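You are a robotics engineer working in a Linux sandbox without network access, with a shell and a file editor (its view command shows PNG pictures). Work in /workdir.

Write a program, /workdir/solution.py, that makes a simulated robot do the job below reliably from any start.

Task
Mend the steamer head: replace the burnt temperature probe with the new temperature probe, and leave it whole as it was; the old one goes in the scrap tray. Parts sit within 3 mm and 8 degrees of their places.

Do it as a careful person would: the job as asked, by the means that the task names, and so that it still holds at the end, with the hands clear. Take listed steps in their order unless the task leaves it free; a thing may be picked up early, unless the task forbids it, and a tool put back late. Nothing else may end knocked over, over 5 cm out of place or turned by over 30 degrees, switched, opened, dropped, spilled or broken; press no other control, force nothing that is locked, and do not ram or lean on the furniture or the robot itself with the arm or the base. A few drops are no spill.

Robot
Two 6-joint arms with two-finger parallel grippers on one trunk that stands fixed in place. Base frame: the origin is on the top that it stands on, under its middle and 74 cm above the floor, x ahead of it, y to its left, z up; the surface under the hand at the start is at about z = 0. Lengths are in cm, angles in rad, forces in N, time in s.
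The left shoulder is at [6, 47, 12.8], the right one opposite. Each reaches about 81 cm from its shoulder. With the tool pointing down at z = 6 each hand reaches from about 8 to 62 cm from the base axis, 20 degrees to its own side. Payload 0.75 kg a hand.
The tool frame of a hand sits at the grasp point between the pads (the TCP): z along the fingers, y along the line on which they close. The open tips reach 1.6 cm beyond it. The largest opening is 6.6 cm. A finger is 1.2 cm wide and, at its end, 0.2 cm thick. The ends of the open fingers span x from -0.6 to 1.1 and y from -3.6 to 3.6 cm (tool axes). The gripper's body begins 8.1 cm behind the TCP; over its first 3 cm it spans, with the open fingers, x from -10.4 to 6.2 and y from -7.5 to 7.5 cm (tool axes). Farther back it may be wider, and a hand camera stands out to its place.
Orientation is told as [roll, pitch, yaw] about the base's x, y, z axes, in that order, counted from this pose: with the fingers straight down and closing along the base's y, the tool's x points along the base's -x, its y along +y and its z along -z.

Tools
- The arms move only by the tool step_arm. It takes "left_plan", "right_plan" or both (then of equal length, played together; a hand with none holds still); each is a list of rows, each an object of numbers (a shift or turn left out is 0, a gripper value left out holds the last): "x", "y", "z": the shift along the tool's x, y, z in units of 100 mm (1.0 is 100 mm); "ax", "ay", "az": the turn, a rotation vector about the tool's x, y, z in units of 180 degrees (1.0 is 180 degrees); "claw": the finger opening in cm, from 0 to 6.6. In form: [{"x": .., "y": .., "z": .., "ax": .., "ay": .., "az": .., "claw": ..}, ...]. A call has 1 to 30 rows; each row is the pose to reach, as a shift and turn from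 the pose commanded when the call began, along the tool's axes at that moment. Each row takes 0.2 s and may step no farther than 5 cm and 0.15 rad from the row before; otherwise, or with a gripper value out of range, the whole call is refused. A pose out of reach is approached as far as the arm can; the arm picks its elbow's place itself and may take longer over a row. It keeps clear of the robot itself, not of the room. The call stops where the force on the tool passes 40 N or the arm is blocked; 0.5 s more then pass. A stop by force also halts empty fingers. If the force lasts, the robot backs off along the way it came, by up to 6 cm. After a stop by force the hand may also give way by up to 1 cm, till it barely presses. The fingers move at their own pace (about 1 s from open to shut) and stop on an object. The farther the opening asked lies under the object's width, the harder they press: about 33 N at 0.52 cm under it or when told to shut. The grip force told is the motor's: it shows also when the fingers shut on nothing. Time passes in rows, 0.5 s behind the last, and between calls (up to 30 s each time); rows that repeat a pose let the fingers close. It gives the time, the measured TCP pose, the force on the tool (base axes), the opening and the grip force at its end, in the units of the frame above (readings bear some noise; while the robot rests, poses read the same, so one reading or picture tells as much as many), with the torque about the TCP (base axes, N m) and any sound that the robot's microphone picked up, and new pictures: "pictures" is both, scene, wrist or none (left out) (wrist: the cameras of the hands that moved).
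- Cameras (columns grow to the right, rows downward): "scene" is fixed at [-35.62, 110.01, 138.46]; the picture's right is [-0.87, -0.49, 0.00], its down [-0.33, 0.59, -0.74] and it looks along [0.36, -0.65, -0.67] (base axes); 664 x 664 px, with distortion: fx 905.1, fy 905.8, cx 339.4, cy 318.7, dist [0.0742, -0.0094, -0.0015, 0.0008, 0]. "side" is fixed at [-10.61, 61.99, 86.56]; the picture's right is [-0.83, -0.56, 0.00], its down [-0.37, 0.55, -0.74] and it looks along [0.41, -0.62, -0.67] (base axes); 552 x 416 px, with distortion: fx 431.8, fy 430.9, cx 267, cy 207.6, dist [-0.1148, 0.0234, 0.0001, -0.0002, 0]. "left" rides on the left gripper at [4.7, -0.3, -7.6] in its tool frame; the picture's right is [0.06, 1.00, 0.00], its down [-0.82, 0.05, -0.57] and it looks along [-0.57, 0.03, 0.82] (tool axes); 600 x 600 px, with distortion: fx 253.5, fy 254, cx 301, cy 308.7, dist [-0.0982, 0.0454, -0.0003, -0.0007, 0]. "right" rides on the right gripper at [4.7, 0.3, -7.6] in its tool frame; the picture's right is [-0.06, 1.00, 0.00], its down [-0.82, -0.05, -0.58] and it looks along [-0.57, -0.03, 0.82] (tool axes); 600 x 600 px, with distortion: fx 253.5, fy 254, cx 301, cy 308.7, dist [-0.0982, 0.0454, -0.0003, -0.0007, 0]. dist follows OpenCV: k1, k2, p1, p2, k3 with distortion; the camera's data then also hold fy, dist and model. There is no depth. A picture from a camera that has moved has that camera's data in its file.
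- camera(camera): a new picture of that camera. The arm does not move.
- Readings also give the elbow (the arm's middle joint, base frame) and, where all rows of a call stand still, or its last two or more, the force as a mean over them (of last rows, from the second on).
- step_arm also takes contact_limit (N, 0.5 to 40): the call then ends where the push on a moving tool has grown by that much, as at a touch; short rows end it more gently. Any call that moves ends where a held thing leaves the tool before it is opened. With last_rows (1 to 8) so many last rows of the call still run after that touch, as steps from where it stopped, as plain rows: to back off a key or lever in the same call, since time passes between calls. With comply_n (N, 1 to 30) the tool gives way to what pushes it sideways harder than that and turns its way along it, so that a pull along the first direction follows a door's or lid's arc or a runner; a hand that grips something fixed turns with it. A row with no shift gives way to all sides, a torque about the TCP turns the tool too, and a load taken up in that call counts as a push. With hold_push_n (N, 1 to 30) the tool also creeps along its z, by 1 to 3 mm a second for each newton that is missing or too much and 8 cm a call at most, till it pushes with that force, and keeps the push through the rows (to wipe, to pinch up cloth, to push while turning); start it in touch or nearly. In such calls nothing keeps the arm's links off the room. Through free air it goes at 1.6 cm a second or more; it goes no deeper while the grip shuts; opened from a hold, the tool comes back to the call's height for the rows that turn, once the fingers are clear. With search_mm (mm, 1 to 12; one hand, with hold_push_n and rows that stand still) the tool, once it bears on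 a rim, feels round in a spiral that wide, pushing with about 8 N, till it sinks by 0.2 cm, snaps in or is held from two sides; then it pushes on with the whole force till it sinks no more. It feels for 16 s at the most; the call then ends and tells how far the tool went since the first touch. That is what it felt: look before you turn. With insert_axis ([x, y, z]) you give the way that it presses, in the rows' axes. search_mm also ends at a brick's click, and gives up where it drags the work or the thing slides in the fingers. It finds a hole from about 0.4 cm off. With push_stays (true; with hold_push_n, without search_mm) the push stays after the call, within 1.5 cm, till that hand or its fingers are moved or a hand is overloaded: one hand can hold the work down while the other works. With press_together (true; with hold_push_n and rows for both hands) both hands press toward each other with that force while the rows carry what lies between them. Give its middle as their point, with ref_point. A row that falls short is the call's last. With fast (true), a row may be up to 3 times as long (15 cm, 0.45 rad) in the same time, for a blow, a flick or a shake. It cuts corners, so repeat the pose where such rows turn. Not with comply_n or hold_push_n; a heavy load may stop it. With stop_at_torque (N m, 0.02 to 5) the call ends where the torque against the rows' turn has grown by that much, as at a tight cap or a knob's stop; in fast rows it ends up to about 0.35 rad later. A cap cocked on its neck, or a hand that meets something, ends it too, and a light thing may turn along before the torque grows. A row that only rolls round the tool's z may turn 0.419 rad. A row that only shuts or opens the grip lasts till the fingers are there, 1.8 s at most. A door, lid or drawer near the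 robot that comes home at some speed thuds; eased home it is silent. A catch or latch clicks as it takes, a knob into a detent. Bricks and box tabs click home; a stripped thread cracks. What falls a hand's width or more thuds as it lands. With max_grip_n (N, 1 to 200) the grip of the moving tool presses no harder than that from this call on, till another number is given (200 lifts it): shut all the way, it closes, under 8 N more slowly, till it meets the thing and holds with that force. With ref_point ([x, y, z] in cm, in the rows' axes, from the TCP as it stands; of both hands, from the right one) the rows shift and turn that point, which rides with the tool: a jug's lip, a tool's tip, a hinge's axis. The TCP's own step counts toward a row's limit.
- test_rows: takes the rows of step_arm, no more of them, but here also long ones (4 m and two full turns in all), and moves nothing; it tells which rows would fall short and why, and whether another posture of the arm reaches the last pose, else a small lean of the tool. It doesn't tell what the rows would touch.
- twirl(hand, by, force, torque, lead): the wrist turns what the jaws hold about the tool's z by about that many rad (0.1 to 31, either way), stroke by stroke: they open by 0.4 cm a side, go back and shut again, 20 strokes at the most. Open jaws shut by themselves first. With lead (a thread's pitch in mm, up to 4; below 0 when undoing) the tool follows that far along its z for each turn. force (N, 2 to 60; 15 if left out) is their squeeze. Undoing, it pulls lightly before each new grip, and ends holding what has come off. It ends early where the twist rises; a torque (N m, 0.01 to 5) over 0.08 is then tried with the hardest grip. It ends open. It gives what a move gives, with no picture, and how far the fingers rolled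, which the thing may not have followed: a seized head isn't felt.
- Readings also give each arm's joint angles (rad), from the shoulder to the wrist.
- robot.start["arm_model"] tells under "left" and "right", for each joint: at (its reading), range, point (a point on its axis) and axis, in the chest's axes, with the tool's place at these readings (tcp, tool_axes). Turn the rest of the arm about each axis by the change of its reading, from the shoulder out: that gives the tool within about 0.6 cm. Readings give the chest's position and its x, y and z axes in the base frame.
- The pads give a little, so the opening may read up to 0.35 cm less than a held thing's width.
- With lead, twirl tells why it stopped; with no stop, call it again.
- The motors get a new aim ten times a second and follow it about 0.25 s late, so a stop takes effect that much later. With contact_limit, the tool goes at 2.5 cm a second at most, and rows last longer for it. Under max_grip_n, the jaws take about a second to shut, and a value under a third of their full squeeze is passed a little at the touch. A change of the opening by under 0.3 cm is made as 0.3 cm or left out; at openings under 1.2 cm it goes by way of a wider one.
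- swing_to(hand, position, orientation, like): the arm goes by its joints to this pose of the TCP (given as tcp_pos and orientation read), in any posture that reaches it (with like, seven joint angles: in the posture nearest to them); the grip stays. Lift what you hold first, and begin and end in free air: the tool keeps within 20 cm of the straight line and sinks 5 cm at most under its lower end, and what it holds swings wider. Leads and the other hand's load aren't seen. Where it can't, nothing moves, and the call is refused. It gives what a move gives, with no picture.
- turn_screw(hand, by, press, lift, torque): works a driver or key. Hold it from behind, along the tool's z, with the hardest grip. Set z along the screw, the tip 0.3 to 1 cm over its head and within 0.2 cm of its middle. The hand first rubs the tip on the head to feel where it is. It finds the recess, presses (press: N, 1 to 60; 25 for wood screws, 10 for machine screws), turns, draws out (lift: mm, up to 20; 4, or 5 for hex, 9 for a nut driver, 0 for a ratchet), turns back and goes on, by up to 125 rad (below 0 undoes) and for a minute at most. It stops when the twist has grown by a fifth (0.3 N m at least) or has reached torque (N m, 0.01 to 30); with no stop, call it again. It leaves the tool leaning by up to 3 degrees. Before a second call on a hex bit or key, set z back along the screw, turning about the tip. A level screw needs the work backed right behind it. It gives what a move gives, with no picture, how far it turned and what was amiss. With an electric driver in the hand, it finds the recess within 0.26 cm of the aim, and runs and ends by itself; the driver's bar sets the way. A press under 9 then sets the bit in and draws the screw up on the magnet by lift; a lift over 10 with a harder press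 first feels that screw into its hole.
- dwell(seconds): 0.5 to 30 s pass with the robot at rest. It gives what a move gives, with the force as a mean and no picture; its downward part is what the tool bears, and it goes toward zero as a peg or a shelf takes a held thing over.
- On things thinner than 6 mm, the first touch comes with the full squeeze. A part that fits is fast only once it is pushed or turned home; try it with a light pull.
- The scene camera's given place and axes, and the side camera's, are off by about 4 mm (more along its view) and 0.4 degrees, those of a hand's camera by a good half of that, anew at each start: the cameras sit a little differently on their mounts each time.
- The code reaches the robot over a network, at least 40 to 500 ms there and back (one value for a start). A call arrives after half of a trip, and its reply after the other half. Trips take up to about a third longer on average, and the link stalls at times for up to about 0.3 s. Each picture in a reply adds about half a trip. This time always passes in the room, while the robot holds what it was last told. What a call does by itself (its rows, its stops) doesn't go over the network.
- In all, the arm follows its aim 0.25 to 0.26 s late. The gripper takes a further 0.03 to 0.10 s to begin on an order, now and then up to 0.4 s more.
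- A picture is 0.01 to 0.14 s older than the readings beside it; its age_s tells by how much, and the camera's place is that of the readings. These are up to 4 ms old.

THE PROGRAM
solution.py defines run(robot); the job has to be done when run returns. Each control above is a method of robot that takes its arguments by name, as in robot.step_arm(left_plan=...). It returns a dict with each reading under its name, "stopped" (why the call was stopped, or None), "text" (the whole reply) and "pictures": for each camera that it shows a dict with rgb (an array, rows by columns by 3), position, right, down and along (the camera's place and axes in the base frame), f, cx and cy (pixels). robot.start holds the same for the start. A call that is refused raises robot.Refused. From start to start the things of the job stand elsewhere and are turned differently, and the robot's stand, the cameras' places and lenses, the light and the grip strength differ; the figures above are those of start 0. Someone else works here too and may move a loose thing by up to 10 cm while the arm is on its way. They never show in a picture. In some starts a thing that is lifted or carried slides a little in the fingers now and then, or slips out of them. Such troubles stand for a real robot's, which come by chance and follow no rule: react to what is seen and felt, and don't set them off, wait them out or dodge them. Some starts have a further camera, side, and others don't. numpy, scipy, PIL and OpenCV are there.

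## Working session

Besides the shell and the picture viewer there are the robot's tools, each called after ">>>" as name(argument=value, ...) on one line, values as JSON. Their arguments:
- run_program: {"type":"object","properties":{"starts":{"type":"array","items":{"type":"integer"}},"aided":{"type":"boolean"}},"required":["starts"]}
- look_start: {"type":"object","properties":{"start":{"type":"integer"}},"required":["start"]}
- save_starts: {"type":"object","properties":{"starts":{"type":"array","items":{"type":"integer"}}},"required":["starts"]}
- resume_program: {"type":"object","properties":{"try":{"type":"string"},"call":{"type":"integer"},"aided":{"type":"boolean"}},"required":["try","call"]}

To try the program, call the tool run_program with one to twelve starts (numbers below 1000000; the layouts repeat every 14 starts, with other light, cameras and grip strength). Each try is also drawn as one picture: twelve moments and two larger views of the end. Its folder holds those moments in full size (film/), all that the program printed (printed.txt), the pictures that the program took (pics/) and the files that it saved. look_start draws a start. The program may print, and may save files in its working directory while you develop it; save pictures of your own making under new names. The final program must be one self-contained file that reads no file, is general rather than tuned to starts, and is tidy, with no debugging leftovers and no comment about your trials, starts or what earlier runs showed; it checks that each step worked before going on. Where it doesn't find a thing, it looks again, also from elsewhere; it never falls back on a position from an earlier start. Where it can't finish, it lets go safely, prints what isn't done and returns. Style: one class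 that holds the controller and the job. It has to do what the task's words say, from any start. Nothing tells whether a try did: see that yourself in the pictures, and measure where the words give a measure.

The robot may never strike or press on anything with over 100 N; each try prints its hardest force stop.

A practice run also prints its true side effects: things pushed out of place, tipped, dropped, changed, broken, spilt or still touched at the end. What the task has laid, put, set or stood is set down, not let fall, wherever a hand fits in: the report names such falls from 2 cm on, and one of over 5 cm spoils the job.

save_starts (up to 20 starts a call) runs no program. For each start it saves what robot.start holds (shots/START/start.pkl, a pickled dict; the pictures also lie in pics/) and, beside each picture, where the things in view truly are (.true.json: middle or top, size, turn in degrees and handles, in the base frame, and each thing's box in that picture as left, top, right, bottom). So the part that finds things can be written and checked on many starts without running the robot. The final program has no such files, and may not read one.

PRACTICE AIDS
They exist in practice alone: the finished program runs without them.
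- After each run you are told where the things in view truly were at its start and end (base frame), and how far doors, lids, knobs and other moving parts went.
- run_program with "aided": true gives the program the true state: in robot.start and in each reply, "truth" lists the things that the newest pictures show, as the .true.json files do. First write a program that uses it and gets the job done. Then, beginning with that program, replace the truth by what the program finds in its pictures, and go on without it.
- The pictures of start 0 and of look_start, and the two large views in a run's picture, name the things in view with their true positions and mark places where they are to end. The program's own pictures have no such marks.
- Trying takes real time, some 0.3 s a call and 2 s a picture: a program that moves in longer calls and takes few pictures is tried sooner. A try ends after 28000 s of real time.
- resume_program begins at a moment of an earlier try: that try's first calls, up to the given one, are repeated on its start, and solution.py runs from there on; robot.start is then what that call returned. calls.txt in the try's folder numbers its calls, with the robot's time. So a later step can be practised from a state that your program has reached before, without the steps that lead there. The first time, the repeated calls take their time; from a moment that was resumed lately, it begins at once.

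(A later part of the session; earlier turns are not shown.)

```bash
cd /workdir; cat src/a_geo.py src/d_arm.py src/e_job.py
```

```text
"""Mend the steamer head: cover off, contact cap off, burnt probe into the scrap tray,
new probe in, cap on, cover on. The right hand does it all, guided by its camera.

Lengths are in cm and angles in rad. Poses are 4x4 matrices. Things are found by laying
the edges of their known shapes over the pictures.
"""
from contextlib import suppress
from dataclasses import dataclass
from itertools import chain, product
from types import SimpleNamespace

import cv2
import numpy as np
from scipy.optimize import least_squares

X, Y, Z = np.eye(3)
inv, norm = np.linalg.inv, np.linalg.norm
TIPS = np.array([.3, 0, 1.4])  # between the finger tips, in the tool frame
NEAR_ERROR = .015               # the share by which a thing in the fingers looks too far off


# ---------------------------------------------------------------- poses

def frame(position=(0, 0, 0), turn=(0, 0, 0)):
    pose = np.eye(4)
    pose[:3, :3] = cv2.Rodrigues(np.array(turn, float))[0]
    pose[:3, 3] = position
    return pose


def axes_frame(position, x, z):
    """The pose with its z axis along z and its x axis as near to x as can be."""
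    z = unit(z)
    y = unit(np.cross(z, x))
    pose = frame(position)
    pose[:3, :3] = np.column_stack([np.cross(y, z), y, z])
    return pose


def unit(vectors):
    return vectors / np.maximum(norm(vectors, axis=-1, keepdims=True), 1e-9)


def carry(pose, points):
    return np.asarray(points, float) @ pose[:3, :3].T + pose[:3, 3]


def gap(goal, pose):
    """The shift and the turn, in base axes, that take pose to goal."""
    turn = goal[:3, :3] @ pose[:3, :3].T
    sine = (turn - turn.T)[[2, 0, 1], [1, 2, 0]] / 2
    angle = np.arctan2(norm(sine), (np.trace(turn) - 1) / 2)
    return np.r_[goal[:3, 3] - pose[:3, 3], unit(sine) * angle]


def nudged(pose, change):
    moved = frame(turn=change[3:]) @ pose
    moved[:3, 3] = pose[:3, 3] + change[:3]
    return moved


def raised(pose, by):
    return frame(by * Z) @ pose


def hand_pose(tips, yaw=np.pi / 2, lean=0.):
    """The TCP pose that has the finger tips there, pointing down. A positive lean brings
    the camera over the tips, a negative one lowers it beside them."""
    return frame(tips, yaw * Z) @ frame(turn=(np.pi + lean) * Y) @ frame(-TIPS)


def heading(pose):
    return np.arctan2(-pose[0, 1], pose[1, 1])


def tilt(pose):
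    return np.arccos(np.clip(pose[2, 2], -1, 1))


def slant(tcp):
    return np.pi - tilt(tcp)


def effort(tcp):
    """How far the hand is from pointing straight down, with its camera looking along y."""
    return slant(tcp) ** 2 + .3 * np.arccos(np.sin(heading(tcp)))


# ---------------------------------------------------------------- the robot and its job

class Mishap(Exception):
    """Something went amiss; the step is begun again, with a new look."""


class ProbeSwap:
    JOINTS = [0, 1, 3, 4, 5, 6]
    STIFFNESS = np.array([30, 30, 35, 10, 10, 5]) * 1e3  # N cm per rad

    def __init__(self, robot):
        self.robot = robot
        self.model = robot.start['arm_model']['right']
        self.chest = frame(robot.start['chest position'])
        self.chest[:3, :3] = np.transpose(robot.start['chest axes'])
        self.heard = ''
        self.take_reading(robot.start)
        self.aim = self.joints                  # the joint angles last commanded
        self.bias = np.zeros(6)                 # true minus read joint angles
        self.sag = np.radians([-.1, -.3, -.1, .3, -.1, -.1])    # aim minus reading at rest ...
        self.play = np.radians([.18, .5, .4, .22, .35, .17])    # ... give or take the friction
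        self.way = np.zeros(6)                  # the way each joint last turned
        self.mount = inv(self.tcp) @ make_view(robot.start['pictures']['right'], 0).camera
        self.shoulder = carry(self.chest, self.model['point'][1])
        self.album = []                         # the latest views
        self.head, self.head_edges = None, closed_head_edges
        self.cover = Part('head cover', cover_edges, 8 * Z, share=.55, slack=.4, width=1.52,
                          grip=7.65, aloft=3.4, guesses=cover_guesses)
        self.cap = Part('contact cap', cap_edges, 2 * Z, share=.42, slack=.12, width=2.02,
                        grip=2.3, aloft=7.1, profile=CAP, tint=(.12, .13))
        self.old = Part('burnt probe', burnt_probe_edges, 2.4 * Z, share=.42, slack=.12, width=1.06,
                        grip=2.7, aloft=6.2, profile=PROBE, looks=looks_burnt, tint=(.3, .24))
        self.new = Part('new probe', new_probe_edges, 2.4 * Z, share=.5, slack=.12, width=1.06,
                        grip=2.9, aloft=6.6, profile=PROBE, looks=looks_new,
                        guesses=lambda view: new_probe_guesses(view, self.ground))
        self.tray = Part('scrap tray', tray_edges, Z, share=.5, slack=.4, guesses=tray_guesses)
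        self.held = self.hold = None            # the part in the hand, and its pose there

    # ---- the arm

    def kinematics(self, joints):
        """The TCP pose at these joint angles, the Jacobian, and where the elbow is."""
        model, pose, points, axes = self.model, self.chest, [], []
        for index, angle in zip(self.JOINTS, joints):
            point, axis = np.array(model['point'][index]), unit(np.array(model['axis'][index]))
            points.append(carry(pose, point))
            axes.append(pose[:3, :3] @ axis)
            pose = pose @ frame(point, axis * (angle - model['at'][index])) @ frame(-point)
        tool_axes = np.array(model['tool_axes'])
        pose = pose @ axes_frame(model['tcp'], tool_axes[0], tool_axes[2])
        return pose, np.c_[np.cross(axes, pose[:3, 3] - points), axes].T, points[2]

    def joints_for(self, goal, joints):
        for _ in range(12):
            pose, jacobian, _ = self.kinematics(joints)
            step = np.linalg.solve(jacobian, gap(goal, pose))
            joints = joints + step / max(1, norm(step) / .5)
            if norm(step) < 1e-4:
                break
        return joints

    @property
    def tcp(self):
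        return self.kinematics(self.joints + self.bias)[0]

    def take_reading(self, reply):
        roll, pitch, yaw = reply['right_orientation']
        pose = (frame(reply['right_tcp_pos'], yaw * Z) @ frame(turn=pitch * Y)
                @ frame(turn=roll * X) @ frame(turn=np.pi * Y))
        self.joints = self.joints_for(pose, np.array(reply['right_joint angles'])[self.JOINTS])
        self.opening = reply['right_opening']
        self.heard += str(reply.get('heard') or '')
        self.reply = reply

    def send(self, aims, claw=None, **options):
        """Play rows of joint aims; false if the call was stopped."""
        for first in range(0, len(aims), 30):
            aim, origin, rows = self.aim, inv(self.kinematics(self.aim)[0]), []
            for self.aim in aims[first:first + 30]:
                change = gap(origin @ self.kinematics(self.aim)[0], np.eye(4))
                values = np.r_[change[:3] / 10, change[3:] / np.pi].tolist()
                rows.append(dict(zip(('x', 'y', 'z', 'ax', 'ay', 'az'), values)))
                if claw is not None:
                    rows[-1]['claw'] = claw
            try:
                self.take_reading(self.robot.step_arm(right_plan=rows, **options))
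            except self.robot.Refused as refusal:
                self.aim = aim
                raise Mishap(f'a move was refused ({refusal})') from None
            if self.reply['stopped']:
                self.aim = self.joints
            if self.empty_handed() or 'left the tool' in str(self.reply['stopped']):
                raise Mishap('a part slipped out of the fingers')
            if self.reply['stopped']:
                return False
        return True

    def empty_handed(self):
        """Whether the fingers have shut further than the held part would let them."""
        return self.held is not None and self.opening < self.held.width - .4

    def move(self, goal, step=3., claw=None, free=True):
        """Go straight to a true pose, taking up the play of each joint as it turns back."""
        start, joints = self.tcp, self.joints + self.bias
        change = gap(goal, start)
        count = int(max(norm(change[:3]) / step, norm(change[3:]) / .1)) + 1
        aims, reached, run = [self.aim], joints, np.zeros(6)
        for part in np.r_[np.arange(1, count) / count, 1 - .3 / count, 1]:
            joints = self.joints_for(nudged(start, part * change), joints)
            turning = abs(joints - reached) > .0006
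            way = np.where(turning, np.sign(joints - reached), self.way)
            run = run * (way == self.way) + turning * abs(joints - reached)
            self.way, reached = way, np.where(turning, joints, reached)
            aims.append(np.where(turning, joints - self.bias + self.sag + self.play * way, aims[-1]))
        done = self.send(aims[1:] + aims[-1:], claw)
        if free:
            if not done:
                raise Mishap('the hand met something on its way')
            short = (run > 0) * np.clip(reached - self.bias - self.joints, -.008, .008)
            self.sag = self.sag + .5 * short
            self.play = np.clip(self.play + .12 * short * self.way, .001, .015)
        return done

    def settle(self, goal, step=3., tolerance=.15, point=TIPS):
        """Move, then correct till the point (in the tool frame) is where goal has it."""
        for _ in range(5):
            self.move(goal, step)
            if (norm(carry(goal, point) - carry(self.tcp, point)) < tolerance
                    and norm(gap(goal, self.tcp)[3:]) < .02):
                break

    def travel(self, goal, height=11.5, claw=None):
        """Go across with the finger tips at least that high, unless goal is close by."""
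        start = self.tcp
        if norm(carry(goal, TIPS)[:2] - carry(start, TIPS)[:2]) > 2.5:
            for pose in (start, goal):
                lacking = height - carry(pose, TIPS)[2]
                if lacking > .3:
                    self.move(raised(pose, lacking))
        self.move(goal, claw=claw)

    def reaches(self, goal):
        """Whether the arm takes this pose with its elbow and its wrist well bent, and with
        the elbow clear of the wall beside the table."""
        bearing = self.bearing(goal[:3, 3])
        roll = (bearing - heading(goal) + np.pi) % (2 * np.pi) - np.pi
        joints = self.joints_for(goal, np.array([bearing, .3, 1.6, 0, 1, roll]))
        low, high = np.transpose(self.model['range'])[:, self.JOINTS]
        pose, _, elbow = self.kinematics(joints)
        return (norm(gap(goal, pose)) < .01 and joints[2] > .8 and joints[4] > .3
                and np.all(elbow[:2] > self.shoulder[:2] - (15, 5.5))
                and np.all((joints > low + .15) & (joints < high - .15)))

    def bearing(self, point):
        return np.arctan2(*(point - self.shoulder)[1::-1])

    def lower(self, goal, past):
        """Feel straight down towards goal and at most that far past it, till something bears
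        the hand. Gives how far over goal that was."""
        height = self.tcp[2, 3] - goal[2, 3]
        while height > -past:
            height -= .6 if height > 1.2 else .3
            if not self.move(raised(goal, height), free=False):
                break
            if self.tcp[2, 3] - goal[2, 3] > height + .4:
                break
        return self.tcp[2, 3] - goal[2, 3]

    def press(self, goal, limit):
        """Push straight down over goal, ever harder, till something snaps or the force that
        is read nears the limit; then ease off. True if it snapped."""
        force = 7
        while 'snap' not in self.heard and force < 1.6 * limit:
            force += 5
            joints = self.joints_for(raised(goal, self.tcp[2, 3] - goal[2, 3]), self.joints + self.bias)
            torques = -force * self.kinematics(joints)[1][2]
            aim = joints - self.bias + self.sag + torques / self.STIFFNESS
            if not self.send([aim] * 3) or norm(self.reply['right_wrist_force']) > limit:
                break
        self.relax()
        return 'snap' in self.heard

    def relax(self):
        aim = self.joints + self.sag
        self.send([(self.aim + aim) / 2, aim])

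    def fingers(self, opening, force=200):
        return self.send([self.aim] * 3, opening, max_grip_n=force)

    # ---- the camera

    def snapshot(self):
        self.send([self.aim], pictures='wrist')
        view = make_view(self.reply['pictures']['right'], self.opening)
        view.tcp = self.tcp
        view.camera = view.tcp @ self.mount
        return view

    def look(self):
        """A new view. Where it shows the head, that corrects the joint readings."""
        view = self.snapshot()
        if self.head_edges and norm(carry(view.tcp, TIPS)[:2] - self.head[:2, 3]) < 11:
            found = fit([view], self.head_edges, self.head, (.25, .015), 9, view.camera, 12)
            found = fit([view], self.head_edges, found.pose, (.25, .015), 3, view.camera)
            if found.share > .55 and found.hits > 70:
                self.correct(view, found.pose)
        self.album = self.album[-11:] + [view]
        return view

    def correct(self, view, head_seen):
        view.tcp = self.head @ inv(head_seen) @ view.tcp
        view.camera = view.tcp @ self.mount
        self.bias = self.joints_for(view.tcp, self.joints + self.bias) - self.joints

    def calibrate_camera(self):
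        """Find where the camera truly sits on the hand, from the outline of the fingers."""
        views = []
        for opening in (1.5, 4, 6.6):
            self.fingers(opening)
            view = self.snapshot()
            view.free[:], view.camera = 255, self.mount
            view.shape = lambda eye, opening=self.opening: finger_edges(opening)
            views.append(view)
        found = fit(views, None, np.eye(4), (.2, .2, .5, .004, .004, .004), 14, self.mount, 8)
        if found.share < .5:
            raise Mishap('the fingers do not show clearly')
        self.mount = inv(found.pose) @ self.mount

    # ---- finding things

    def sweep(self):
        """Go through the poses from which the table is searched."""
        for y, z, lean in ((-10, 13, -.45), (2, 13, -.45), (-38, 19, 0), (-24, 19, -.2),
                           (-18, 13, -.45), (-46, 19, 0), (-4, 19, 0), (11, 13, -.6)):
            for x in (35, 22 if y > -30 else 28):
                pose = hand_pose((x, y, z), lean=lean)
                if self.reaches(pose):
                    self.travel(pose, 13, None if self.held else 6.6)
                    yield

    def head_in(self, view):
        """The pose at which the closed head shows in a view, or None."""
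        fits = [fit([view], closed_head_edges, guess, (.4, .035), 12, view.camera, 10)
                for guess in cover_guesses(view, [0])]
        found = best(fits, .6, 120)
        return found and fit([view], closed_head_edges, found.pose, (.4, .035), 3, view.camera).pose

    def survey(self):
        """Find the head, and with it the errors of the joint readings."""
        self.travel(hand_pose((30, -25, 20), 0))
        self.calibrate_camera()
        for _ in chain([None], self.sweep()):
            head = self.head_in(self.snapshot())
            if head is not None:
                break
        else:
            raise Mishap('the steamer head was not found')
        head, sightings = frame((*head[:2, 3], 0), heading(head) * Z), []
        for tips, yaw in (((-2, -6, 18), 0), ((-2, 8, 18), 0), ((-9, 3, 19), np.pi / 2)):
            self.travel(head @ hand_pose(tips, yaw))
            view = self.snapshot()
            seen = self.head_in(view)
            if seen is not None:
                sightings.append((view, seen, self.joints))
        if not sightings or sightings[-1][0] is not view:
            raise Mishap('the steamer head does not show clearly')

        def strain(change):
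            """Small where one small set of joint errors explains all the sightings."""
            pose = head @ frame((*change[:2], 0), change[2] * Z)
            biases = np.array([self.joints_for(pose @ inv(seen) @ view.tcp, joints) - joints
                               for view, seen, joints in sightings]) * [4, 3, 2, 1, 1, 1]
            return np.r_[biases.mean(0), 10 * (biases - biases.mean(0)).ravel()]

        change = least_squares(strain, np.zeros(3)).x
        self.head = self.cover.pose = self.cover.home = head @ frame((*change[:2], 0), change[2] * Z)
        self.cap.pose = self.cap.home = raised(self.head, CAP_SEAT_Z)
        self.old.pose = self.old.home = self.new.home = raised(self.head, PROBE_SEAT_Z)
        for view, seen, _ in sightings:
            self.correct(view, seen)
            self.album.append(view)
        return True

    def doubt(self, part, pose):
        """How far a rough pose of the part may be off, along and about its own axes."""
        if part is self.tray:
            return 1.2, 1.2, .1, .01, .01, .25
        if part is self.cover:
            return .6, .6, .8, .15, .15, .12
        if part is self.cap:
            return .5, .5, .3, .15, .15, .2
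        if tilt(pose) < .1:
            return .4, .4, .15, .02, .02, .001
        return .4, .4, .4, .08, .08, .001

    def spot(self, part, views, guesses, share):
        """The best fit of a part near one of the guesses, or None."""
        fits = [fit(views, part.edges, guess, self.doubt(part, guess), 9, tries=8) for guess in guesses]
        if part.looks:
            fits = [found for found in fits if any(part.looks(view, found.pose) for view in views)]
        return best(fits, share, 80 if part is self.cover else 20)

    def inspect(self, part, hint):
        """Two views of a place, from different sides."""
        middle = carry(hint, part.middle)
        bearing, views = self.bearing(middle), []
        height = max(middle[2] + 5.5, 9) + 5 * (part is self.tray)
        for yaw in (bearing - .7, min(bearing + .7, np.pi / 2)):
            for lean, back in ((-.25, 0), (0, 0), (0, -4), (0, -8), (-.45, 2), (-.6, 6), (-.7, 12)):
                tips = np.r_[middle[:2], height] - back * frame(turn=bearing * Z)[:3, 0]
                tips[0] = min(tips[0], 39)
                if self.reaches(hand_pose(tips, yaw, lean)):
                    self.travel(hand_pose(tips, yaw, lean), claw=None if self.held else 6.6)
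                    views.append(self.look())
                    break
        return views

    def confirm(self, part, views, hint):
        """The pose of the part near the hint if every view bears it out, else None."""
        rough = views and self.spot(part, views, [hint], part.share / 2)
        if rough:
            fits = [self.refit(part, view, rough.pose) for view in views]
            shares = [found.share / part.share for found in fits]
            if np.mean(shares) > 1 and min(shares) > .75:
                return fits[-1].pose

    def refit(self, part, view, pose):
        return fit([view], part.edges, pose, (part.slack, part.slack / 15), 6, tries=4)

    def search(self, part):
        """Go over the table; gives views, each time with poses at which the part may show."""
        if part.guesses:
            for view in chain(self.album[::-1], (self.look() for _ in self.sweep())):
                yield [view], part.guesses(view)
            return
        last = part.pose[:3, 3] * [1, 1, 0]
        places = np.array([last, *product((21, 32, 43), range(-45, 10, 12), [0])])
        places = sorted(places, key=lambda place: norm(place - last))
        for place in places[:3] if part is self.cap else places:  # its wires keep the cap close by
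            views = self.inspect(part, frame(place))
            if views:
                yield views, dark_guesses(views, part, place, self.ground)

    def hints(self, part):
        """Poses at which the part may be: where it last was, its seat or resting place if
        that is close by, where it shows plainly, and last where it seems to show."""
        faint = []
        if part.pose is not None:
            yield part.pose
            for pose in (part.home, part.rest):
                if pose is not None and norm(gap(pose, part.pose)[:2]) < 3:
                    yield pose
        for views, guesses in self.search(part):
            found = self.spot(part, views, guesses, part.share * .8)
            if found and found.share > part.share + .08 and found.hits > 35:
                yield found.pose
            elif found:
                faint.append(found)
        for found in sorted(faint, key=lambda found: -found.hits * found.share)[:5]:
            yield found.pose

    def locate(self, part):
        """Find a part and see it from two sides; gives its pose."""
        for hint in self.hints(part):
            if all(norm(gap(hint, old)) > .3 for old in part.tried):
                part.tried += (hint,)
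                pose = self.confirm(part, self.inspect(part, hint), hint)
                if pose is not None:
                    part.pose, part.tried = pose, ()
                    return pose
        part.tried = ()
        raise Mishap(f'the {part.name} was not found')
```

```bash
cd /workdir; cat src/b_shapes.py; cat dev/tail.py dev/y2.py; cat sum.sh tr.sh
```

```text
# ---------------------------------------------------------------- shapes
# An edge mark is four vectors: its point, its tangent, the outward direction, and the
# colour weights whose sum falls on the way out (all zero: any change of colour).

LIGHT, RED, BRASS, WHITE, ANY = np.array(
    [(.33, .33, .33), (1, -1, 0), (.3, .7, -1), (0, .4, .6), (0, 0, 0)])


def marks(points, tangents, outward, colour):
    return np.stack(np.broadcast_arrays(points, tangents, outward, colour), 1).astype(float)


def placed(edge, pose):
    return marks(carry(pose, edge[:, 0]), edge[:, 1] @ pose[:3, :3].T, edge[:, 2] @ pose[:3, :3].T,
                 edge[:, 3])


def outline(circles, z, colour, spacing=.3):
    """Marks round the convex hull of circles (x, y, r), listed counter-clockwise."""
    circles = np.array(circles, float)
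    steps = np.roll(circles, -1, 0) - circles
    lengths = np.maximum(np.hypot(*steps.T[:2]), 1e-9)
    normals = np.arctan2(steps[:, 1], steps[:, 0]) - np.arccos(-steps[:, 2] / lengths)
    found = []
    for i, circle in enumerate(circles):
        span = (normals[i] - normals[i - 1]) % (2 * np.pi) or 2 * np.pi
        found += [(*circle, normals[i - 1] + span * t) for t in spread(span * circle[2] / spacing)]
        found += [(*circle + t * steps[i], normals[i]) for t in spread(lengths[i] / spacing)]
    x, y, r, angle = np.transpose(found)
    outward = np.c_[np.cos(angle), np.sin(angle), 0 * angle]
    points = np.c_[x, y, z + 0 * x] + r[:, None] * outward
    return marks(points, np.cross(Z, outward), outward, colour)


def spread(count):
    count = round(count)
    return (np.arange(count) + .5) / max(count, 1)


def box(x0, x1, y0, y1, r=0.):
    return [(x1 - r, y0 + r, r), (x1 - r, y1 - r, r), (x0 + r, y1 - r, r), (x0 + r, y0 + r, r)]


def dee(half_width, back, corner, nose, nose_radius):
    side, y = half_width - corner, back + corner
    return [(side, y, corner), (0, nose - nose_radius, nose_radius), (-side, y, corner)]


def beyond(border, points):
    """How far the points lie outside a level, convex outline."""
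    return (points @ border[:, 2].T - (border[:, 0] * border[:, 2]).sum(1)).max(1)


def sight(edge, eye, z):
    """Where the lines of sight to the marks pass the height z."""
    points = edge[:, 0]
    return points + (eye - points) * ((z - points[:, 2]) / (eye[2] - points[:, 2]))[:, None]


def far_side(edge, eye):
    return edge[((eye - edge[:, 0]) * edge[:, 2]).sum(1) < 0]


def near_side(edge, eye):
    return edge[((eye - edge[:, 0]) * edge[:, 2]).sum(1) > 0]


# The head's frame is on the table under the probe's bore, with y towards the nose.
# The cover's frame is the head's when the cover is home.
FLOOR_Z, PROBE_SEAT_Z, CAP_SEAT_Z, BORE_Z = 1.3, 1.45, 2.6, 3.37
COVER_FOOT_Z, RIM_Z, TOP_Z, HANDLE_Z = 4.5, 4.91, 7.32, 8.66
MAT = outline(box(-8.4, 8.4, -12.39, 13.36), .3, RED, .6)
COVER_PARK, CAP_PARK = frame((-16.6, 2, -COVER_FOOT_Z)), frame((0, 4.4, FLOOR_Z))
RIM_IN = outline(dee(5.98, -8.8, 1.6, 9.4, 5.22), RIM_Z, -LIGHT, .6)
RIM_OUT = outline(dee(6.31, -9.13, 1.92, 9.72, 5.54), RIM_Z, WHITE, .6)
PLATE_PARTS = [outline([(0, 0, 2.275)], 1.47, BRASS)] + [
    outline([(0, 0, 1.22), (x, y, .69)], 1.47, BRASS)
    for x, y in ((-2.96, -4.35), (1.19, -3.96), (-2.37, 4.16))]
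PLATE = np.concatenate([
    part[np.all([beyond(other, part[:, 0]) > .15 for other in PLATE_PARTS if other is not part], 0)]
    for part in PLATE_PARTS])
TERMINAL = outline(box(-1.28, 1.28, 7, 8.52), 2.94, LIGHT)
COVER_TOP = outline(dee(6.67, -9.49, 2.3, 10.09, 5.92), TOP_Z, ANY, .6)
HANDLE, HANDLE_FOOT = (outline(box(-.78, .78, -2.7, 2.78, .2), z, RED, .15)
                       for z in (HANDLE_Z, TOP_Z))
VENTS = np.concatenate([outline(box(-2.18, 2.18, y - .108, y + .108), TOP_Z, -LIGHT, .4)
                        for y in -7.614 + .593 * np.arange(6)])

TRAY_Z, TRAY_FLOOR_Z = 2.2, .4
TRAY_RIM, TRAY_FOOT = (outline(box(-5.5, 5.5, -4.25, 4.25, 1.), z, RED - LIGHT, .5)
                       for z in (TRAY_Z, 0))
TRAY_OPENING = np.array(list(product(np.arange(-4.9, 5, .1), np.arange(-3.7, 3.8, .1), [TRAY_Z])))
TRAY_INSIDE = outline([(0, 0, 1.5)], TRAY_FLOOR_Z, ANY)[:, 0]

# Turned parts: (radius, height) from the foot up.
CAP = np.array([(0, 0), (1.48, 0), (1.48, .87), (1.08, 1.35), (1.08, 3.82), (.94, 3.99), (0, 3.99)])
STUB = np.array([(0, 0), (.25, 0), (.25, 1.72), (.14, 1.88), (0, 1.88)])
WIRE = np.array([(0, 1.9), (.14, 1.9), (.14, 2.6), (0, 2.6)])
STUBS = [frame((x, 0, 2.99), -np.pi / 2 * X) for x in (-.39, .39)]
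PROBE = np.array([(0, 0), (.22, 0), (.37, .18), (.37, 1.6), (.49, 1.65), (.58, 1.87), (.58, 4.13),
                  (.49, 4.24), (.2, 4.25), (.2, 4.61), (.1, 4.69), (0, 4.69)])
CAP_TOP = outline([(0, 0, 1.08)], 3.82, ANY, .15)
RING, SCORCH = (3.505, 3.795), (2.3, 2.95)  # the red band on the new probe, the grey one on the old
RING_Z = np.mean(RING)

# How the hand may lean from the axis of a part, and spin about it, to grip it.
COVER_LEANS, COVER_SPINS = [0, .25, -.25, .5], [0, np.pi]
CAP_LEANS, CAP_SPINS = [0, .25, -.25, .5, -.5, .7, -.7], [0, .3, -.3, .6, -.6]
FISHING_LEANS = np.outer([np.pi / 2, 1.25, 1.9, .95], [1, -1]).ravel()
PROBE_SPINS = np.arange(24) * np.pi / 12

# The directions in which the axis of a fallen part is tried.
FALLEN_AXES = [frame(turn=2 * np.pi * part * Z)[:3, :3] @ (np.sin(angle), 0, np.cos(angle))
               for angle in (0, .3, .6, .9, 1.2, np.pi / 2, 1.72)
               for part in spread(1 + 23 * np.sin(angle))]

# The finger on the +y side, measured from half the opening: lines of its outline.
FINGER = np.array([
    [(.5, -.01, 1.406), (.072, -.004, 1.42), (0, -1, 0)],
    [(.891, .209, 1.47), (1.319, 1.099, -.628), (0, 0, 1)],
    [(-.204, .035, 1.064), (-1.334, .351, -2), (0, -1, 0)]])


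def hand_points(opening):
    """Corners of the fingers and of the gripper's body, in the tool frame."""
    tip = np.array([(-.1, 0, 1.4), (.7, 0, 1.4), (-.1, .25, 1.4), (.7, .25, 1.4)])
    root = np.array([(-1.7, .4, -3), (1.8, .4, -3), (-1.7, 2, -3), (1.8, 2, -3)])
    finger = np.concatenate(np.linspace(tip, root, 9)) + opening / 2 * Y
    body = [(x, y, -7.4) for x in np.linspace(-10.4, 6.2, 9) for y in np.linspace(-7.5, 7.5, 9)]
    return np.concatenate([finger, finger * [1, -1, 1], body])


def lying(way):
    """The poses of a probe that lies over the origin with its top that way, either side up."""
    return [axes_frame(.58 * Z - 2.6 * way, side * np.cross(way, Z), way) for side in (1, -1)]


def within(profile, points):
    radius = np.interp(points[..., 2], profile[1:-1, 1], profile[1:-1, 0], 0, 0)
    return norm(points[..., :2], axis=-1) < radius - .03


def cover_height(points):
    """The height of the parked cover under points in its frame."""
    return np.select([beyond(HANDLE, points) < .4, beyond(COVER_TOP, points) < .3],
                     [HANDLE_Z - COVER_FOOT_Z, TOP_Z - COVER_FOOT_Z], 0)


def tray_height(points):
    outside = beyond(TRAY_RIM, points)
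    return np.select([outside > 0, outside > -.4], [0, TRAY_Z], TRAY_FLOOR_Z)


def head_height(points):
    """The height of the open head, or of the table, under points in the head's frame."""
    x, y = points[:, :2].T
    radius = np.hypot(x, y)
    regions = [((abs(x - 4.25) < 1.8) & (abs(y + 15) < 5.7), 5),        # the hose stub
               (beyond(MAT, points) > 0, 0), (beyond(RIM_OUT, points) > .3, .3),
               (beyond(RIM_IN, points) > -.1, RIM_Z), (radius < 1, BORE_Z), (radius < 1.5, CAP_SEAT_Z),
               ((x > 2.7) & (y < -2.8), 4), ((abs(x) < 1.4) & (y > 6.9), 3)]  # the inlet, the terminal
    return np.select(*zip(*regions), FLOOR_Z)


def mat_edges(eye, z):
    clear = beyond(COVER_TOP, sight(MAT, eye, z)) > .3
    x, y = MAT[:, 0, :2].T
    bare = ~((y < -12) & (x > -2.5)) & ~((y > 13) & (abs(x) < 2.5))
    return MAT[clear & bare & (beyond(COVER_TOP, sight(MAT, eye, 3)) > .3)]


def cover_edges(eye):
    vents = VENTS[beyond(HANDLE, sight(VENTS, eye, HANDLE_Z)) > .2]
    return np.concatenate([far_side(COVER_TOP, eye), far_side(HANDLE, eye),
                           near_side(HANDLE_FOOT, eye), vents])


def closed_head_edges(eye):
    return np.concatenate([mat_edges(eye, TOP_Z), cover_edges(eye)])


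def open_head_edges(eye):
    inner = np.concatenate([PLATE, far_side(TERMINAL, eye)])
    seen = beyond(RIM_IN, sight(inner, eye, RIM_Z)) < -.2
    for z, radius in ((2.6, 1.7), (3.4, 1.7), (5, 1.3), (6.6, 1.3)):
        seen &= norm(sight(inner, eye, z)[:, :2], axis=1) > radius
    return np.concatenate([mat_edges(eye, RIM_Z), RIM_IN, far_side(RIM_OUT, eye), inner[seen]])


def tray_edges(eye):
    return np.concatenate([far_side(TRAY_RIM, eye), near_side(TRAY_FOOT, eye)])


def finger_edges(opening):
    return np.concatenate([
        marks((a + np.outer(spread(count), b - a) + opening / 2 * Y) * side, (b - a) * side,
              out * side, -LIGHT)
        for (a, b, out), count in zip(FINGER, (6, 12, 14)) for side in (X + Y + Z, X - Y + Z)])


def silhouette(profile, eye, colour):
    """Marks on the outer contour of a turned part, as seen from eye."""
    radius, z = profile.T
    distance, bearing = np.hypot(*eye[:2]), np.arctan2(eye[1], eye[0])
    steps = np.diff(profile, axis=0)
    faces = unit(steps[:, ::-1] * [1, -1])
    found = []
    for start, step, (sideways, upward) in zip(profile, steps, faces):
        cosine = (start[0] * sideways - (eye[2] - start[1]) * upward) / (distance * sideways + 1e-9)
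        for angle in bearing + np.arccos(cosine) * np.array([1, -1]) if abs(cosine) < 1 else ():
            out = np.array([np.cos(angle), np.sin(angle), 0])
            found += [((start[0] + t * step[0]) * out + (start[1] + t * step[1]) * Z,
                       step[0] * out + step[1] * Z, sideways * out + upward * Z, colour)
                      for t in spread(norm(step) / .2)]
    found = [np.reshape(found, (-1, 4, 3))]
    for i in range(1, len(profile) - 1):
        ring = outline([(0, 0, radius[i])], z[i], colour, .18)
        below, above = (face[0] * ring[:, 2] + face[1] * Z for face in faces[i - 1:i + 1])
        facing = [((eye - ring[:, 0]) * side).sum(1) for side in (below, above)]
        ring[:, 2] = below + above
        found.append(ring[facing[0] * facing[1] < 0])
    found = np.concatenate(found)
    return found[clear_of(profile, found[:, 0], eye)]


def clear_of(profile, points, eye, behind=5):
    """Which lines of sight to the points, and that far behind them, miss the turned part."""
    line = points[:, None] + unit(eye - points)[:, None] * np.arange(-behind, 5, .2)[:, None]
    return ~within(profile, line).any(1)


def cap_edges(eye):
    stubs, wires = [], []
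    for pose in STUBS:
        local = carry(inv(pose), eye)
        stubs.append(placed(silhouette(STUB, local, -LIGHT), pose))
        wire = silhouette(WIRE, local, RED)
        wires.append(placed(wire[wire[:, 1, 2] != 0], pose))
    found = np.concatenate([silhouette(CAP, eye, -LIGHT)] + stubs)
    for profile, pose in [(CAP, np.eye(4))] + [(STUB, pose) for pose in STUBS]:
        found = found[clear_of(profile, carry(inv(pose), found[:, 0]), carry(inv(pose), eye))]
    wires = np.concatenate(wires)
    top = near_side(CAP_TOP, eye) if eye[2] > 4.5 else CAP_TOP[:0]
    return np.concatenate([found, top, wires[clear_of(CAP, wires[:, 0], eye, behind=0)]])


def band_edges(eye, heights, colour):
    found = []
    for way, z in zip((-Z, Z), heights):
        ring = outline([(0, 0, .6)], z, colour, .12)
        ring = ring[(unit(eye - ring[:, 0]) * ring[:, 2]).sum(1) > .15]
        ring[:, 2] = way
        found.append(ring)
    return np.concatenate(found)


def burnt_probe_edges(eye):
    return np.concatenate([silhouette(PROBE, eye, -LIGHT), band_edges(eye, SCORCH, -RED - LIGHT)])


def new_probe_edges(eye):
    return np.concatenate([silhouette(PROBE, eye, ANY), band_edges(eye, RING, RED)])




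# ======== dev only
import pickle, time
np.set_printoptions(precision=2, suppress=True, linewidth=220)
def plog(*a):
    with open('log.txt', 'a') as f: print(*a, file=f)
def n(): return '%3d' % (Dev.ncall - 1)
class Dev(ProbeSwap):
    views = []; truth = {}; ncall = 0; forces = []; verbose = False; drops = {}; count = {}
    def take_reading(s, reply):
        super().take_reading(reply); Dev.ncall += 1; s.forces.append([round(f) for f in reply['right_wrist_force']])
        for t in reply.get('truth') or []: s.truth[t['name']] = dict(t, at=Dev.ncall - 1)
        if reply.get('heard') or reply.get('stopped'): plog(n(), '!! t', reply['time'], reply.get('heard'), str(reply.get('stopped'))[:90], 'at', carry(s.kinematics(s.joints)[0], TIPS))
    def move(s, goal, *a, **k):
        r = super().move(goal, *a, **k)
        if s.verbose:
            e = gap(s.tcp @ frame(TIPS), goal @ frame(TIPS))
            plog(n(), 'mv', carry(goal, TIPS), 'err', e[:3], np.degrees(e[3:]).round(1), 'F', s.reply['right_wrist_force'], 'op', s.opening)
        return r
    def snapshot(s):
        v = super().snapshot(); v.n = Dev.ncall - 1; v.truth = s.reply.get('truth'); v.head = s.head; v.held = s.held and s.held.name; v.hold = s.hold; s.views.append(v); return v
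    def correct(s, view, *a):
        t = s.tcp; super().correct(view, *a); e = gap(s.tcp @ frame(TIPS), t @ frame(TIPS))
        if norm(e[:3]) > .2: plog(n(), 'fix jump', e[:3], np.degrees(e[3:]).round(1), 'bias', np.degrees(s.bias).round(1))
    def cmp(s, part, T):
        if T is None: return 'None'
        c = {'head cover': (0, .3, 6.7), 'contact cap': (0, .2, 2), 'scrap tray': (0, 0, 1.1)}.get(part.name, (0, 0, 2.35)); T = frame((31.6, -21, 0)) @ inv(s.head) @ T
        out = '%s tilt %.0f yaw %.0f' % (carry(T, c), np.degrees(tilt(T)), np.degrees(heading(T)) - 90)
        for k, t in s.truth.items():
            if k.replace('temperature ', '') == part.name: out += ' | true@%d %s %s %s' % (t['at'], t['centre'], t['tilt'], t['yaw'])
        return out
    def confirm(s, part, views, hint):
        r = super().confirm(part, views, hint)
        sh = [round(fit([v], part.edges, hint if r is None else r, (.12, .01), 5, tries=4).share, 2) for v in views]
        plog(n(), 'confirm', part.name, 'ok' if r is not None else 'NO', list(map(float, sh)), s.cmp(part, hint if r is None else r)); return r
    def check_hold(s):
        h = s.hold; r = super().check_hold(); e = gap(s.hold, h)
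        plog(n(), 'hold %.2f' % r, 'change', e[:3], np.degrees(e[3:]).round(1), s.cmp(s.held, s.tcp @ s.hold)); return r
    def fingers(s, opening, *a):
        r = super().fingers(opening, *a)
        if opening == 0 and not s.held: s.shut = s.opening
        return r
    def lower(s, *a, **k):
        r = super().lower(*a, **k); plog(n(), 'lowered to %.2f' % r); return r
    def press(s, *a, **k):
        s.forces = []; r = super().press(*a, **k); plog(n(), 'pressed', r, gap(s.tcp, a[0])[:3], s.forces[-3:-1]); return r
    def take(s, part, plan):
        super().take(part, plan); plog(n(), 'taken', part.name, s.opening, 'slant %.2f yaw %.2f' % (np.pi - tilt(s.tcp), heading(s.tcp)), s.cmp(part, part.pose))
    def carry_out(s, step, text):
        plog(n(), '====', text, 't', s.reply['time']); s.step = step.__name__
        def wrapped():
            try: return step()
            except Mishap as m: plog(n(), 'MISHAP', m, getattr(s, 'shut', '') if 'gripped' in str(m) else ''); raise
        return super().carry_out(wrapped, text)
    def save(s):
        out = [{k: x for k, x in vars(v).items() if k not in ('image', 'free', 'shape')} for v in s.views]
        pickle.dump(dict(views=out, head=s.head, mount=s.mount), open('views.pkl', 'wb'))
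def run(robot):
    s = Dev(robot)
    try: s.run()
    except Exception:
        import traceback; plog(traceback.format_exc()); print('CRASH')
    finally: plog(n(), 'end t', s.reply['time'], 'head', s.head[:3, 3], '%.1f' % np.degrees(heading(s.head)), 'cpu %.0f' % time.process_time()); s.save()
#!/bin/bash
# sum.sh 013 : one line per try + troubles
for d in /workdir/runs/$1*; do echo "== $(basename $d) $(tail -1 $d/printed.txt | cut -c1-80) $(tail -1 $d/log.txt | cut -c1-20)"; grep -E "MISHAP|NO |stopped|thud|Error|left the|knock|crack" $d/log.txt | sed "s/temperature //; s/the commanded.*measured//" | cut -c1-${2:-150} | head -${3:-8}; done
#!/bin/bash
/workdir/pr.sh $1 ${2:-150} | grep -v "fix jump"
```

```bash
cd /workdir; cat src/c_pics.py; ls; ls runs 2>/dev/null | tail -30
```

```text
# ---------------------------------------------------------------- pictures

def project(view, points, pose=np.eye(4)):
    """Pixels of points given in the frame pose."""
    local = carry(inv(view.camera) @ pose, points)
    x, y = np.moveaxis(local[..., :2] / np.maximum(local[..., 2:], 1e-3), -1, 0)
    k1, k2, p1, p2, k3 = view.distortion
    r = x * x + y * y
    gain = 1 + r * (k1 + r * (k2 + r * k3))
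    bent = np.stack([x * gain + 2 * p1 * x * y + p2 * (r + 2 * x * x),
                     y * gain + 2 * p2 * x * y + p1 * (r + 2 * y * y)], -1)
    return bent * view.lens.diagonal()[:2] + view.lens[:2, 2]


def on_level(view, pixels, z):
    """The points at the height z that the pixels show."""
    flat = cv2.undistortPoints(np.reshape(pixels, (-1, 1, 2)).astype(float), view.lens,
                               view.distortion)[:, 0]
    rays = np.c_[flat, np.ones(len(flat))] @ view.camera[:3, :3].T
    eye = view.camera[:3, 3]
    return eye + rays * ((z - eye[2]) / np.minimum(rays[:, 2], -1e-3))[:, None]


def sample(image, pixels):
    pixels = np.clip(pixels, -9999, 9999).astype(np.float32)
    return cv2.remap(image, pixels[..., 0], pixels[..., 1], cv2.INTER_LINEAR)


def find_edges(view, edge, pose, reach):
    """Search across each visible mark for its edge: gives the marks' points, their normals
    in the picture, the pixels found, and whether an edge was there at all."""
    pixels = project(view, edge[:, 0], pose)
    seen = sample(view.free, pixels[None])[0] > 250
    edge, pixels = edge[seen], pixels[seen]
    if not len(edge):
        return edge[:, 0], pixels, pixels, seen[seen]
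    along = unit(project(view, edge[:, 0] + .01 * edge[:, 1], pose) - pixels)
    normals = along[:, ::-1] * [1, -1]
    outward = project(view, edge[:, 0] + .01 * edge[:, 2], pose) - pixels
    normals *= np.sign((outward * normals).sum(1))[:, None]
    steps = np.arange(-reach - 1.5, reach + 1.6, .5)
    line = pixels[:, None] + steps[:, None] * normals[:, None]
    colours = np.mean([sample(view.image, line + side * along[:, None]) for side in (-1.5, 0, 1.5)], 0)
    change, steps = colours[:, :-4] - colours[:, 4:], steps[2:-2]
    fall = np.where(edge[:, 3].any(1)[:, None], (change * edge[:, None, 3]).sum(2),
                    norm(change, axis=2) / 1.7)
    peaks = (fall[:, 1:-1] >= fall[:, :-2]) & (fall[:, 1:-1] > fall[:, 2:]) & (fall[:, 1:-1] > 3)
    peak = np.argmax(peaks * fall[:, 1:-1] * np.exp(-(steps[1:-1] / reach) ** 2), 1)
    index = np.arange(len(edge))
    a, b, c = (fall[index, peak + k] for k in range(3))
    offsets = steps[peak + 1] + .25 * np.clip((a - c) / np.minimum(a - 2 * b + c, -1e-6), -1, 1)
    return edge[:, 0], normals, pixels + offsets[:, None] * normals, peaks[index, peak]


def fit(views, shape, guess, doubt, reach, pivot=None, tries=1):
    """Refine the pose of a shape in the views. doubt is how far the guess may be off along
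    and about the axes of pivot (the guess itself if none), reach how many pixels to search.
    Also gives how many of the visible marks then lie on an edge, and their share."""
    pivot = guess if pivot is None else pivot
    local, doubt = inv(pivot) @ guess, np.repeat(doubt, 6 // len(doubt))

    def posed(change):
        return pivot @ frame(change[:3], change[3:]) @ local

    def misses(change, found):
        pose = posed(change)
        return np.concatenate([((project(view, points, pose) - pixels) * normals).sum(1)
                               for view, (points, normals, pixels, _) in zip(views, found)])

    def refine(change):
        for width in np.geomspace(reach, 2.5, 5):
            pose = posed(change)
            found = [find_edges(view, (shape or view.shape)((inv(pose) @ view.camera)[:3, 3]),
                                pose, width) for view in views]
            real, miss = np.concatenate([item[3] for item in found]), misses(change, found)
            slope = np.column_stack([misses(change + step, found) - miss
                                     for step in np.eye(6) * 1e-4]) * 1e4
            for _ in range(3):
                weighted = slope.T * real / (1 + (miss / (width / 5)) ** 2)
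                change = change - np.linalg.solve(weighted @ slope + np.diag(doubt ** -2),
                                                  weighted @ miss + change / doubt ** 2)
                miss = misses(change, found)
        hits = np.sum(real * np.exp(-miss ** 2))
        return SimpleNamespace(change=change, pose=posed(change), hits=hits,
                               share=hits / max(len(real), 1))

    starts = np.random.default_rng(0).normal(size=(tries, 6)) * doubt * .7
    starts[0] = 0
    found = best(map(refine, starts))
    if tries > 1 and found.share > .3:
        hops = np.diag(doubt)[:3]
        found = best([found, *map(refine, found.change + np.r_[hops, -hops])])
    return found


def best(fits, share=0, hits=0):
    """The best of the fits that are that good, or None."""
    return max((found for found in fits if found.share >= share and found.hits >= hits),
               key=lambda found: found.hits * found.share, default=None)


def make_view(picture, opening):
    """A picture with its lens, and a mask of what the fingers leave free."""
    rgb = np.asarray(picture['rgb'])
    rows, columns = np.indices(rgb.shape[:2])
    down, across = rows - picture['cy'], columns - picture['cx']
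    free = np.hypot(down, across) < 350
    free[:8] = free[-8:] = free[:, :8] = free[:, -8:] = False
    slot = 12 * opening - 3 + np.maximum(down + 24, 0) * (.03 + .06 * opening)
    free &= (abs(across - 5 - .06 * down) < slot) | (down < -68 + .2 * (abs(across) - 12 * opening))
    return SimpleNamespace(
        image=cv2.GaussianBlur(rgb.astype(np.float32), (0, 0), .7),
        free=free.astype(np.uint8) * 255, opening=opening,
        lens=np.array([[picture['f'], 0, picture['cx']], [0, picture['fy'], picture['cy']], Z]),
        distortion=np.array(picture['dist'], float),
        camera=axes_frame(picture['position'], picture['right'], np.array(picture['along'])))


def patches(view, mask, z):
    """The patches of a mask as rectangles at the height z: the pose of each on the table,
    with y along its longer side, its length and its width."""
    mask = (mask & (view.free > 0)).astype(np.uint8)
    for contour in cv2.findContours(mask, cv2.RETR_EXTERNAL, cv2.CHAIN_APPROX_NONE)[0]:
        if len(contour) > 5:
            points = on_level(view, contour, z)[:, :2].astype(np.float32)
            (x, y), sides, angle = cv2.minAreaRect(points)
            yaw = np.radians(angle - 90 * (sides[0] > sides[1]))
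            if x < 52 and norm((x, y) - view.camera[:2, 3]) < 32:
                yield frame((x, y, 0), yaw * Z), max(sides), min(sides)


def reddish(view, low, high):
    """Where green is between these shares of red; pink is left out."""
    red, green, blue = np.moveaxis(view.image, 2, 0)
    return ((green > low * red) & (green < high * red) & (red - green > 18)
            & (blue < green + .1 * red))


def cover_guesses(view, heights=(-COVER_FOOT_Z, -1.5, 1.5)):
    """Poses of the cover at each orange patch that is as large as its handle."""
    for height in heights:
        for pose, length, width in patches(view, reddish(view, .3, .66), height + HANDLE_Z - .4):
            if 4 < length < 8.5 and 1 < width < 3.5:
                yield raised(pose, height)
                yield raised(pose, height) @ frame(turn=np.pi * Z)


def tray_guesses(view):
    """Poses of the tray at each solid patch of deep red that may be it or a part of it."""
    mask = reddish(view, 0, .42)
    for pose, length, width in patches(view, mask, TRAY_Z / 2):
        middle = sample(mask.astype(np.float32), project(view, TRAY_INSIDE, pose)[None]).mean()
        if 6 < length < 17 and 3.5 < width < 13 and middle > .5:
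            yield pose
            yield pose @ frame(turn=np.pi / 2 * Z)


def scrap_area(view, tray):
    """How many square cm of the tray's opening show something darker than it, and not red."""
    red, green, _ = sample(view.image, project(view, TRAY_OPENING, tray)[None])[0].T
    free = sample(view.free, project(view, TRAY_OPENING, tray)[None])[0] > 0
    return .01 * np.sum(free & (green > .66 * red) & (red < .85 * np.median(red)))


def redness(colours):
    return (colours[..., 0] - colours[..., 1:].max(-1)) / (colours[..., 0] + 15)


def colours_along(view, pose, heights):
    """The colours of a probe at these heights, on the side that faces the camera."""
    facing = .59 * unit(carry(inv(pose), view.camera[:3, 3]) * [1, 1, 0])
    return sample(view.image, project(view, np.outer(heights, Z) + facing, pose)[None])[0]


def looks_new(view, pose):
    """Whether a probe at that pose has a pale body and a red ring."""
    colours = colours_along(view, pose, [RING_Z, 2.35, 2.7, 3.05])
    red = redness(colours)
    return red[1:].max() < min(red[0] - .13, .25) and colours[1:, 1].min() > colours[0, 1]


def looks_burnt(view, pose):
    """Whether a probe at that pose has a band that is dark, and darker than its body."""
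    band, *body = colours_along(view, pose, [np.mean(SCORCH), 3.2, 3.6, 4]).mean(1)
    return band < min(.87 * np.mean(body), .35 * np.percentile(view.image[view.free > 0].mean(1), 75))


def new_probe_guesses(view, ground):
    """Poses of the probe, standing or lying, at each red streak as large as its ring."""
    mask = cv2.morphologyEx(redness(view.image), cv2.MORPH_TOPHAT, np.ones((11, 11))) > .13
    for level, height in product((0, FLOOR_Z, TOP_Z - COVER_FOOT_Z), (RING_Z, 1)):
        for pose, length, width in patches(view, mask, level + height):
            if not .6 < length < 2 or width > 1.1 or abs(ground(pose[None, :3, 3]) - level) > .8:
                continue
            if height == RING_Z:
                away = unit((pose[:3, 3] - view.camera[:3, 3]) * [1, 1, 0])
                yield frame(pose[:3, 3] + .4 * away + level * Z)
            else:
                for side in (1, -1):
                    yield pose @ frame((level + .7) * Z, side * np.pi / 2 * Y) @ frame(-RING_Z * Z)


def likeness(view, light, spines, radii, tint):
    """How plainly a dark, turned part shows along each of many parallel spines: even, of its
    own tint, and darker than all round it. light is the logarithm of the picture."""
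    axis, ray = unit(spines[0, 1] - spines[0, 0]), unit(spines[:, 3:4] - view.camera[:3, 3])
    side = unit(np.cross(axis, ray))
    ends = np.cross(ray, side) * [[-1], [1]]
    flanks = side.repeat(len(radii), 1)
    outward = np.concatenate([flanks, -flanks, ends], 1)
    border = np.concatenate([spines + radii * side, spines - radii * side, spines[:, [0, -1]]
                             + ends * abs(ray @ axis)[..., None] * radii[[0, -1]]], 1)
    inside, outside = (sample(light, project(view, border + by * outward)).mean(2)
                       for by in (-.25, .25))
    body = sample(light, project(view, spines[:, 2:5] + .7 * radii[2:5] * np.cross(axis, side)))
    stain = np.median(np.maximum(abs(np.diff(body) + tint) - .1, 0).sum(2), 1)
    score = np.clip(outside - inside, -.2, .4).mean(1) - .3 * inside.std(1) - stain
    return np.nan_to_num(np.maximum(score, -.1))


def dark_guesses(views, part, place, ground):
    """Try a dark, turned part in all poses on the ground around a place, and give those that
    the views bear out best."""
    heights = np.linspace(.05, .95, 6) * part.profile[-1, 1]
    radii = np.interp(heights, part.profile[1:-1, 1], part.profile[1:-1, 0])[:, None]
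    steps = np.arange(-11, 11, .15)
    grid = np.stack(np.broadcast_arrays(steps, steps[:, None], 0), -1) + place * [1, 1, 0]
    relief = ground(grid.reshape(-1, 3)).reshape(grid.shape[:2]).astype(np.float32)
    middles = grid[20:-20:2, 20:-20:2]
    lights = [np.log(np.where(view.free[..., None], view.image + 10, np.nan)) for view in views]
    found = []
    for axis in FALLEN_AXES:
        spines = middles.reshape(-1, 1, 3) + np.outer(heights - heights.mean(), axis)
        undersides = spines[..., 2] - radii.T * norm(axis[:2])
        rises = sample(relief, (spines - grid[0, 0])[..., :2] / .15) - undersides
        spines[..., 2] += rises.max(1)[:, None]
        scores = [likeness(view, light, spines, radii, part.tint).reshape(middles.shape[:2])
                  for view, light in zip(views, lights)]
        scores = sum(score + cv2.dilate(score, None) for score in scores).ravel()
        if part.profile is PROBE and axis[2] < 1:  # unless it stands, it is borne at both ends
            scores -= abs(rises[:, :3].max(1) - rises[:, 3:].max(1)) > .5
        found += [(scores[i], spines[i].mean(0), axis) for i in np.argsort(-scores)[:10]]
    given = []
    for _, middle, axis in sorted(found, key=lambda item: -item[0]):
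        if len(given) < 24 and all(norm(middle - at) > .8 or axis @ way < .85 for at, way in given):
            given.append((middle, axis))
            yield axes_frame(middle - heights.mean() * axis, np.cross(Z + .3 * Y, axis), axis)


@dataclass(eq=False)
class Part:
    name: str
    edges: object               # gives its edge marks as seen from a point
    middle: np.ndarray
    share: float                # the least part of its edges that must show
    slack: float                # how far one view may correct its place
    width: float = 0            # the opening of the fingers on it
    grip: float = 0             # the height of their tips on it
    aloft: float = 0            # the height at which it is carried
    profile: np.ndarray = None
    guesses: object = None      # gives poses at which it may show in a view, by its colour
    looks: object = None        # tells whether it has the right colours at a pose in a view
    tint: tuple = None          # for dark parts: the logarithms of red / green and green / blue
    home: np.ndarray = None     # where it sits in the head
    pose: np.ndarray = None     # where it last was
    rest: np.ndarray = None     # where it can be set down after a mishap
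    seated: bool = False
    tried: tuple = ()           # the poses at which it has been looked for
    misses: tuple = ()          # the poses of the hand at which it could not be gripped


__pycache__
dev
dl.sh
mk.sh
mont.py
pics
pr.sh
runs
shots
show_truth.py
solution.py
src
start0
sum.sh
tr.sh
023_start102
023_start103
023_start104
023_start105
023_start106
023_start107
023_start108
023_start109
023_start110
023_start111
024_start2000
024_start2001
024_start2002
024_start2003
024_start2004
024_start2005
024_start2006
024_start2007
024_start2008
024_start2009
024_start2010
024_start2011
025_start2002
025_start2005
025_start300
025_start301
025_start302
025_start303
025_start304
025_start305
```

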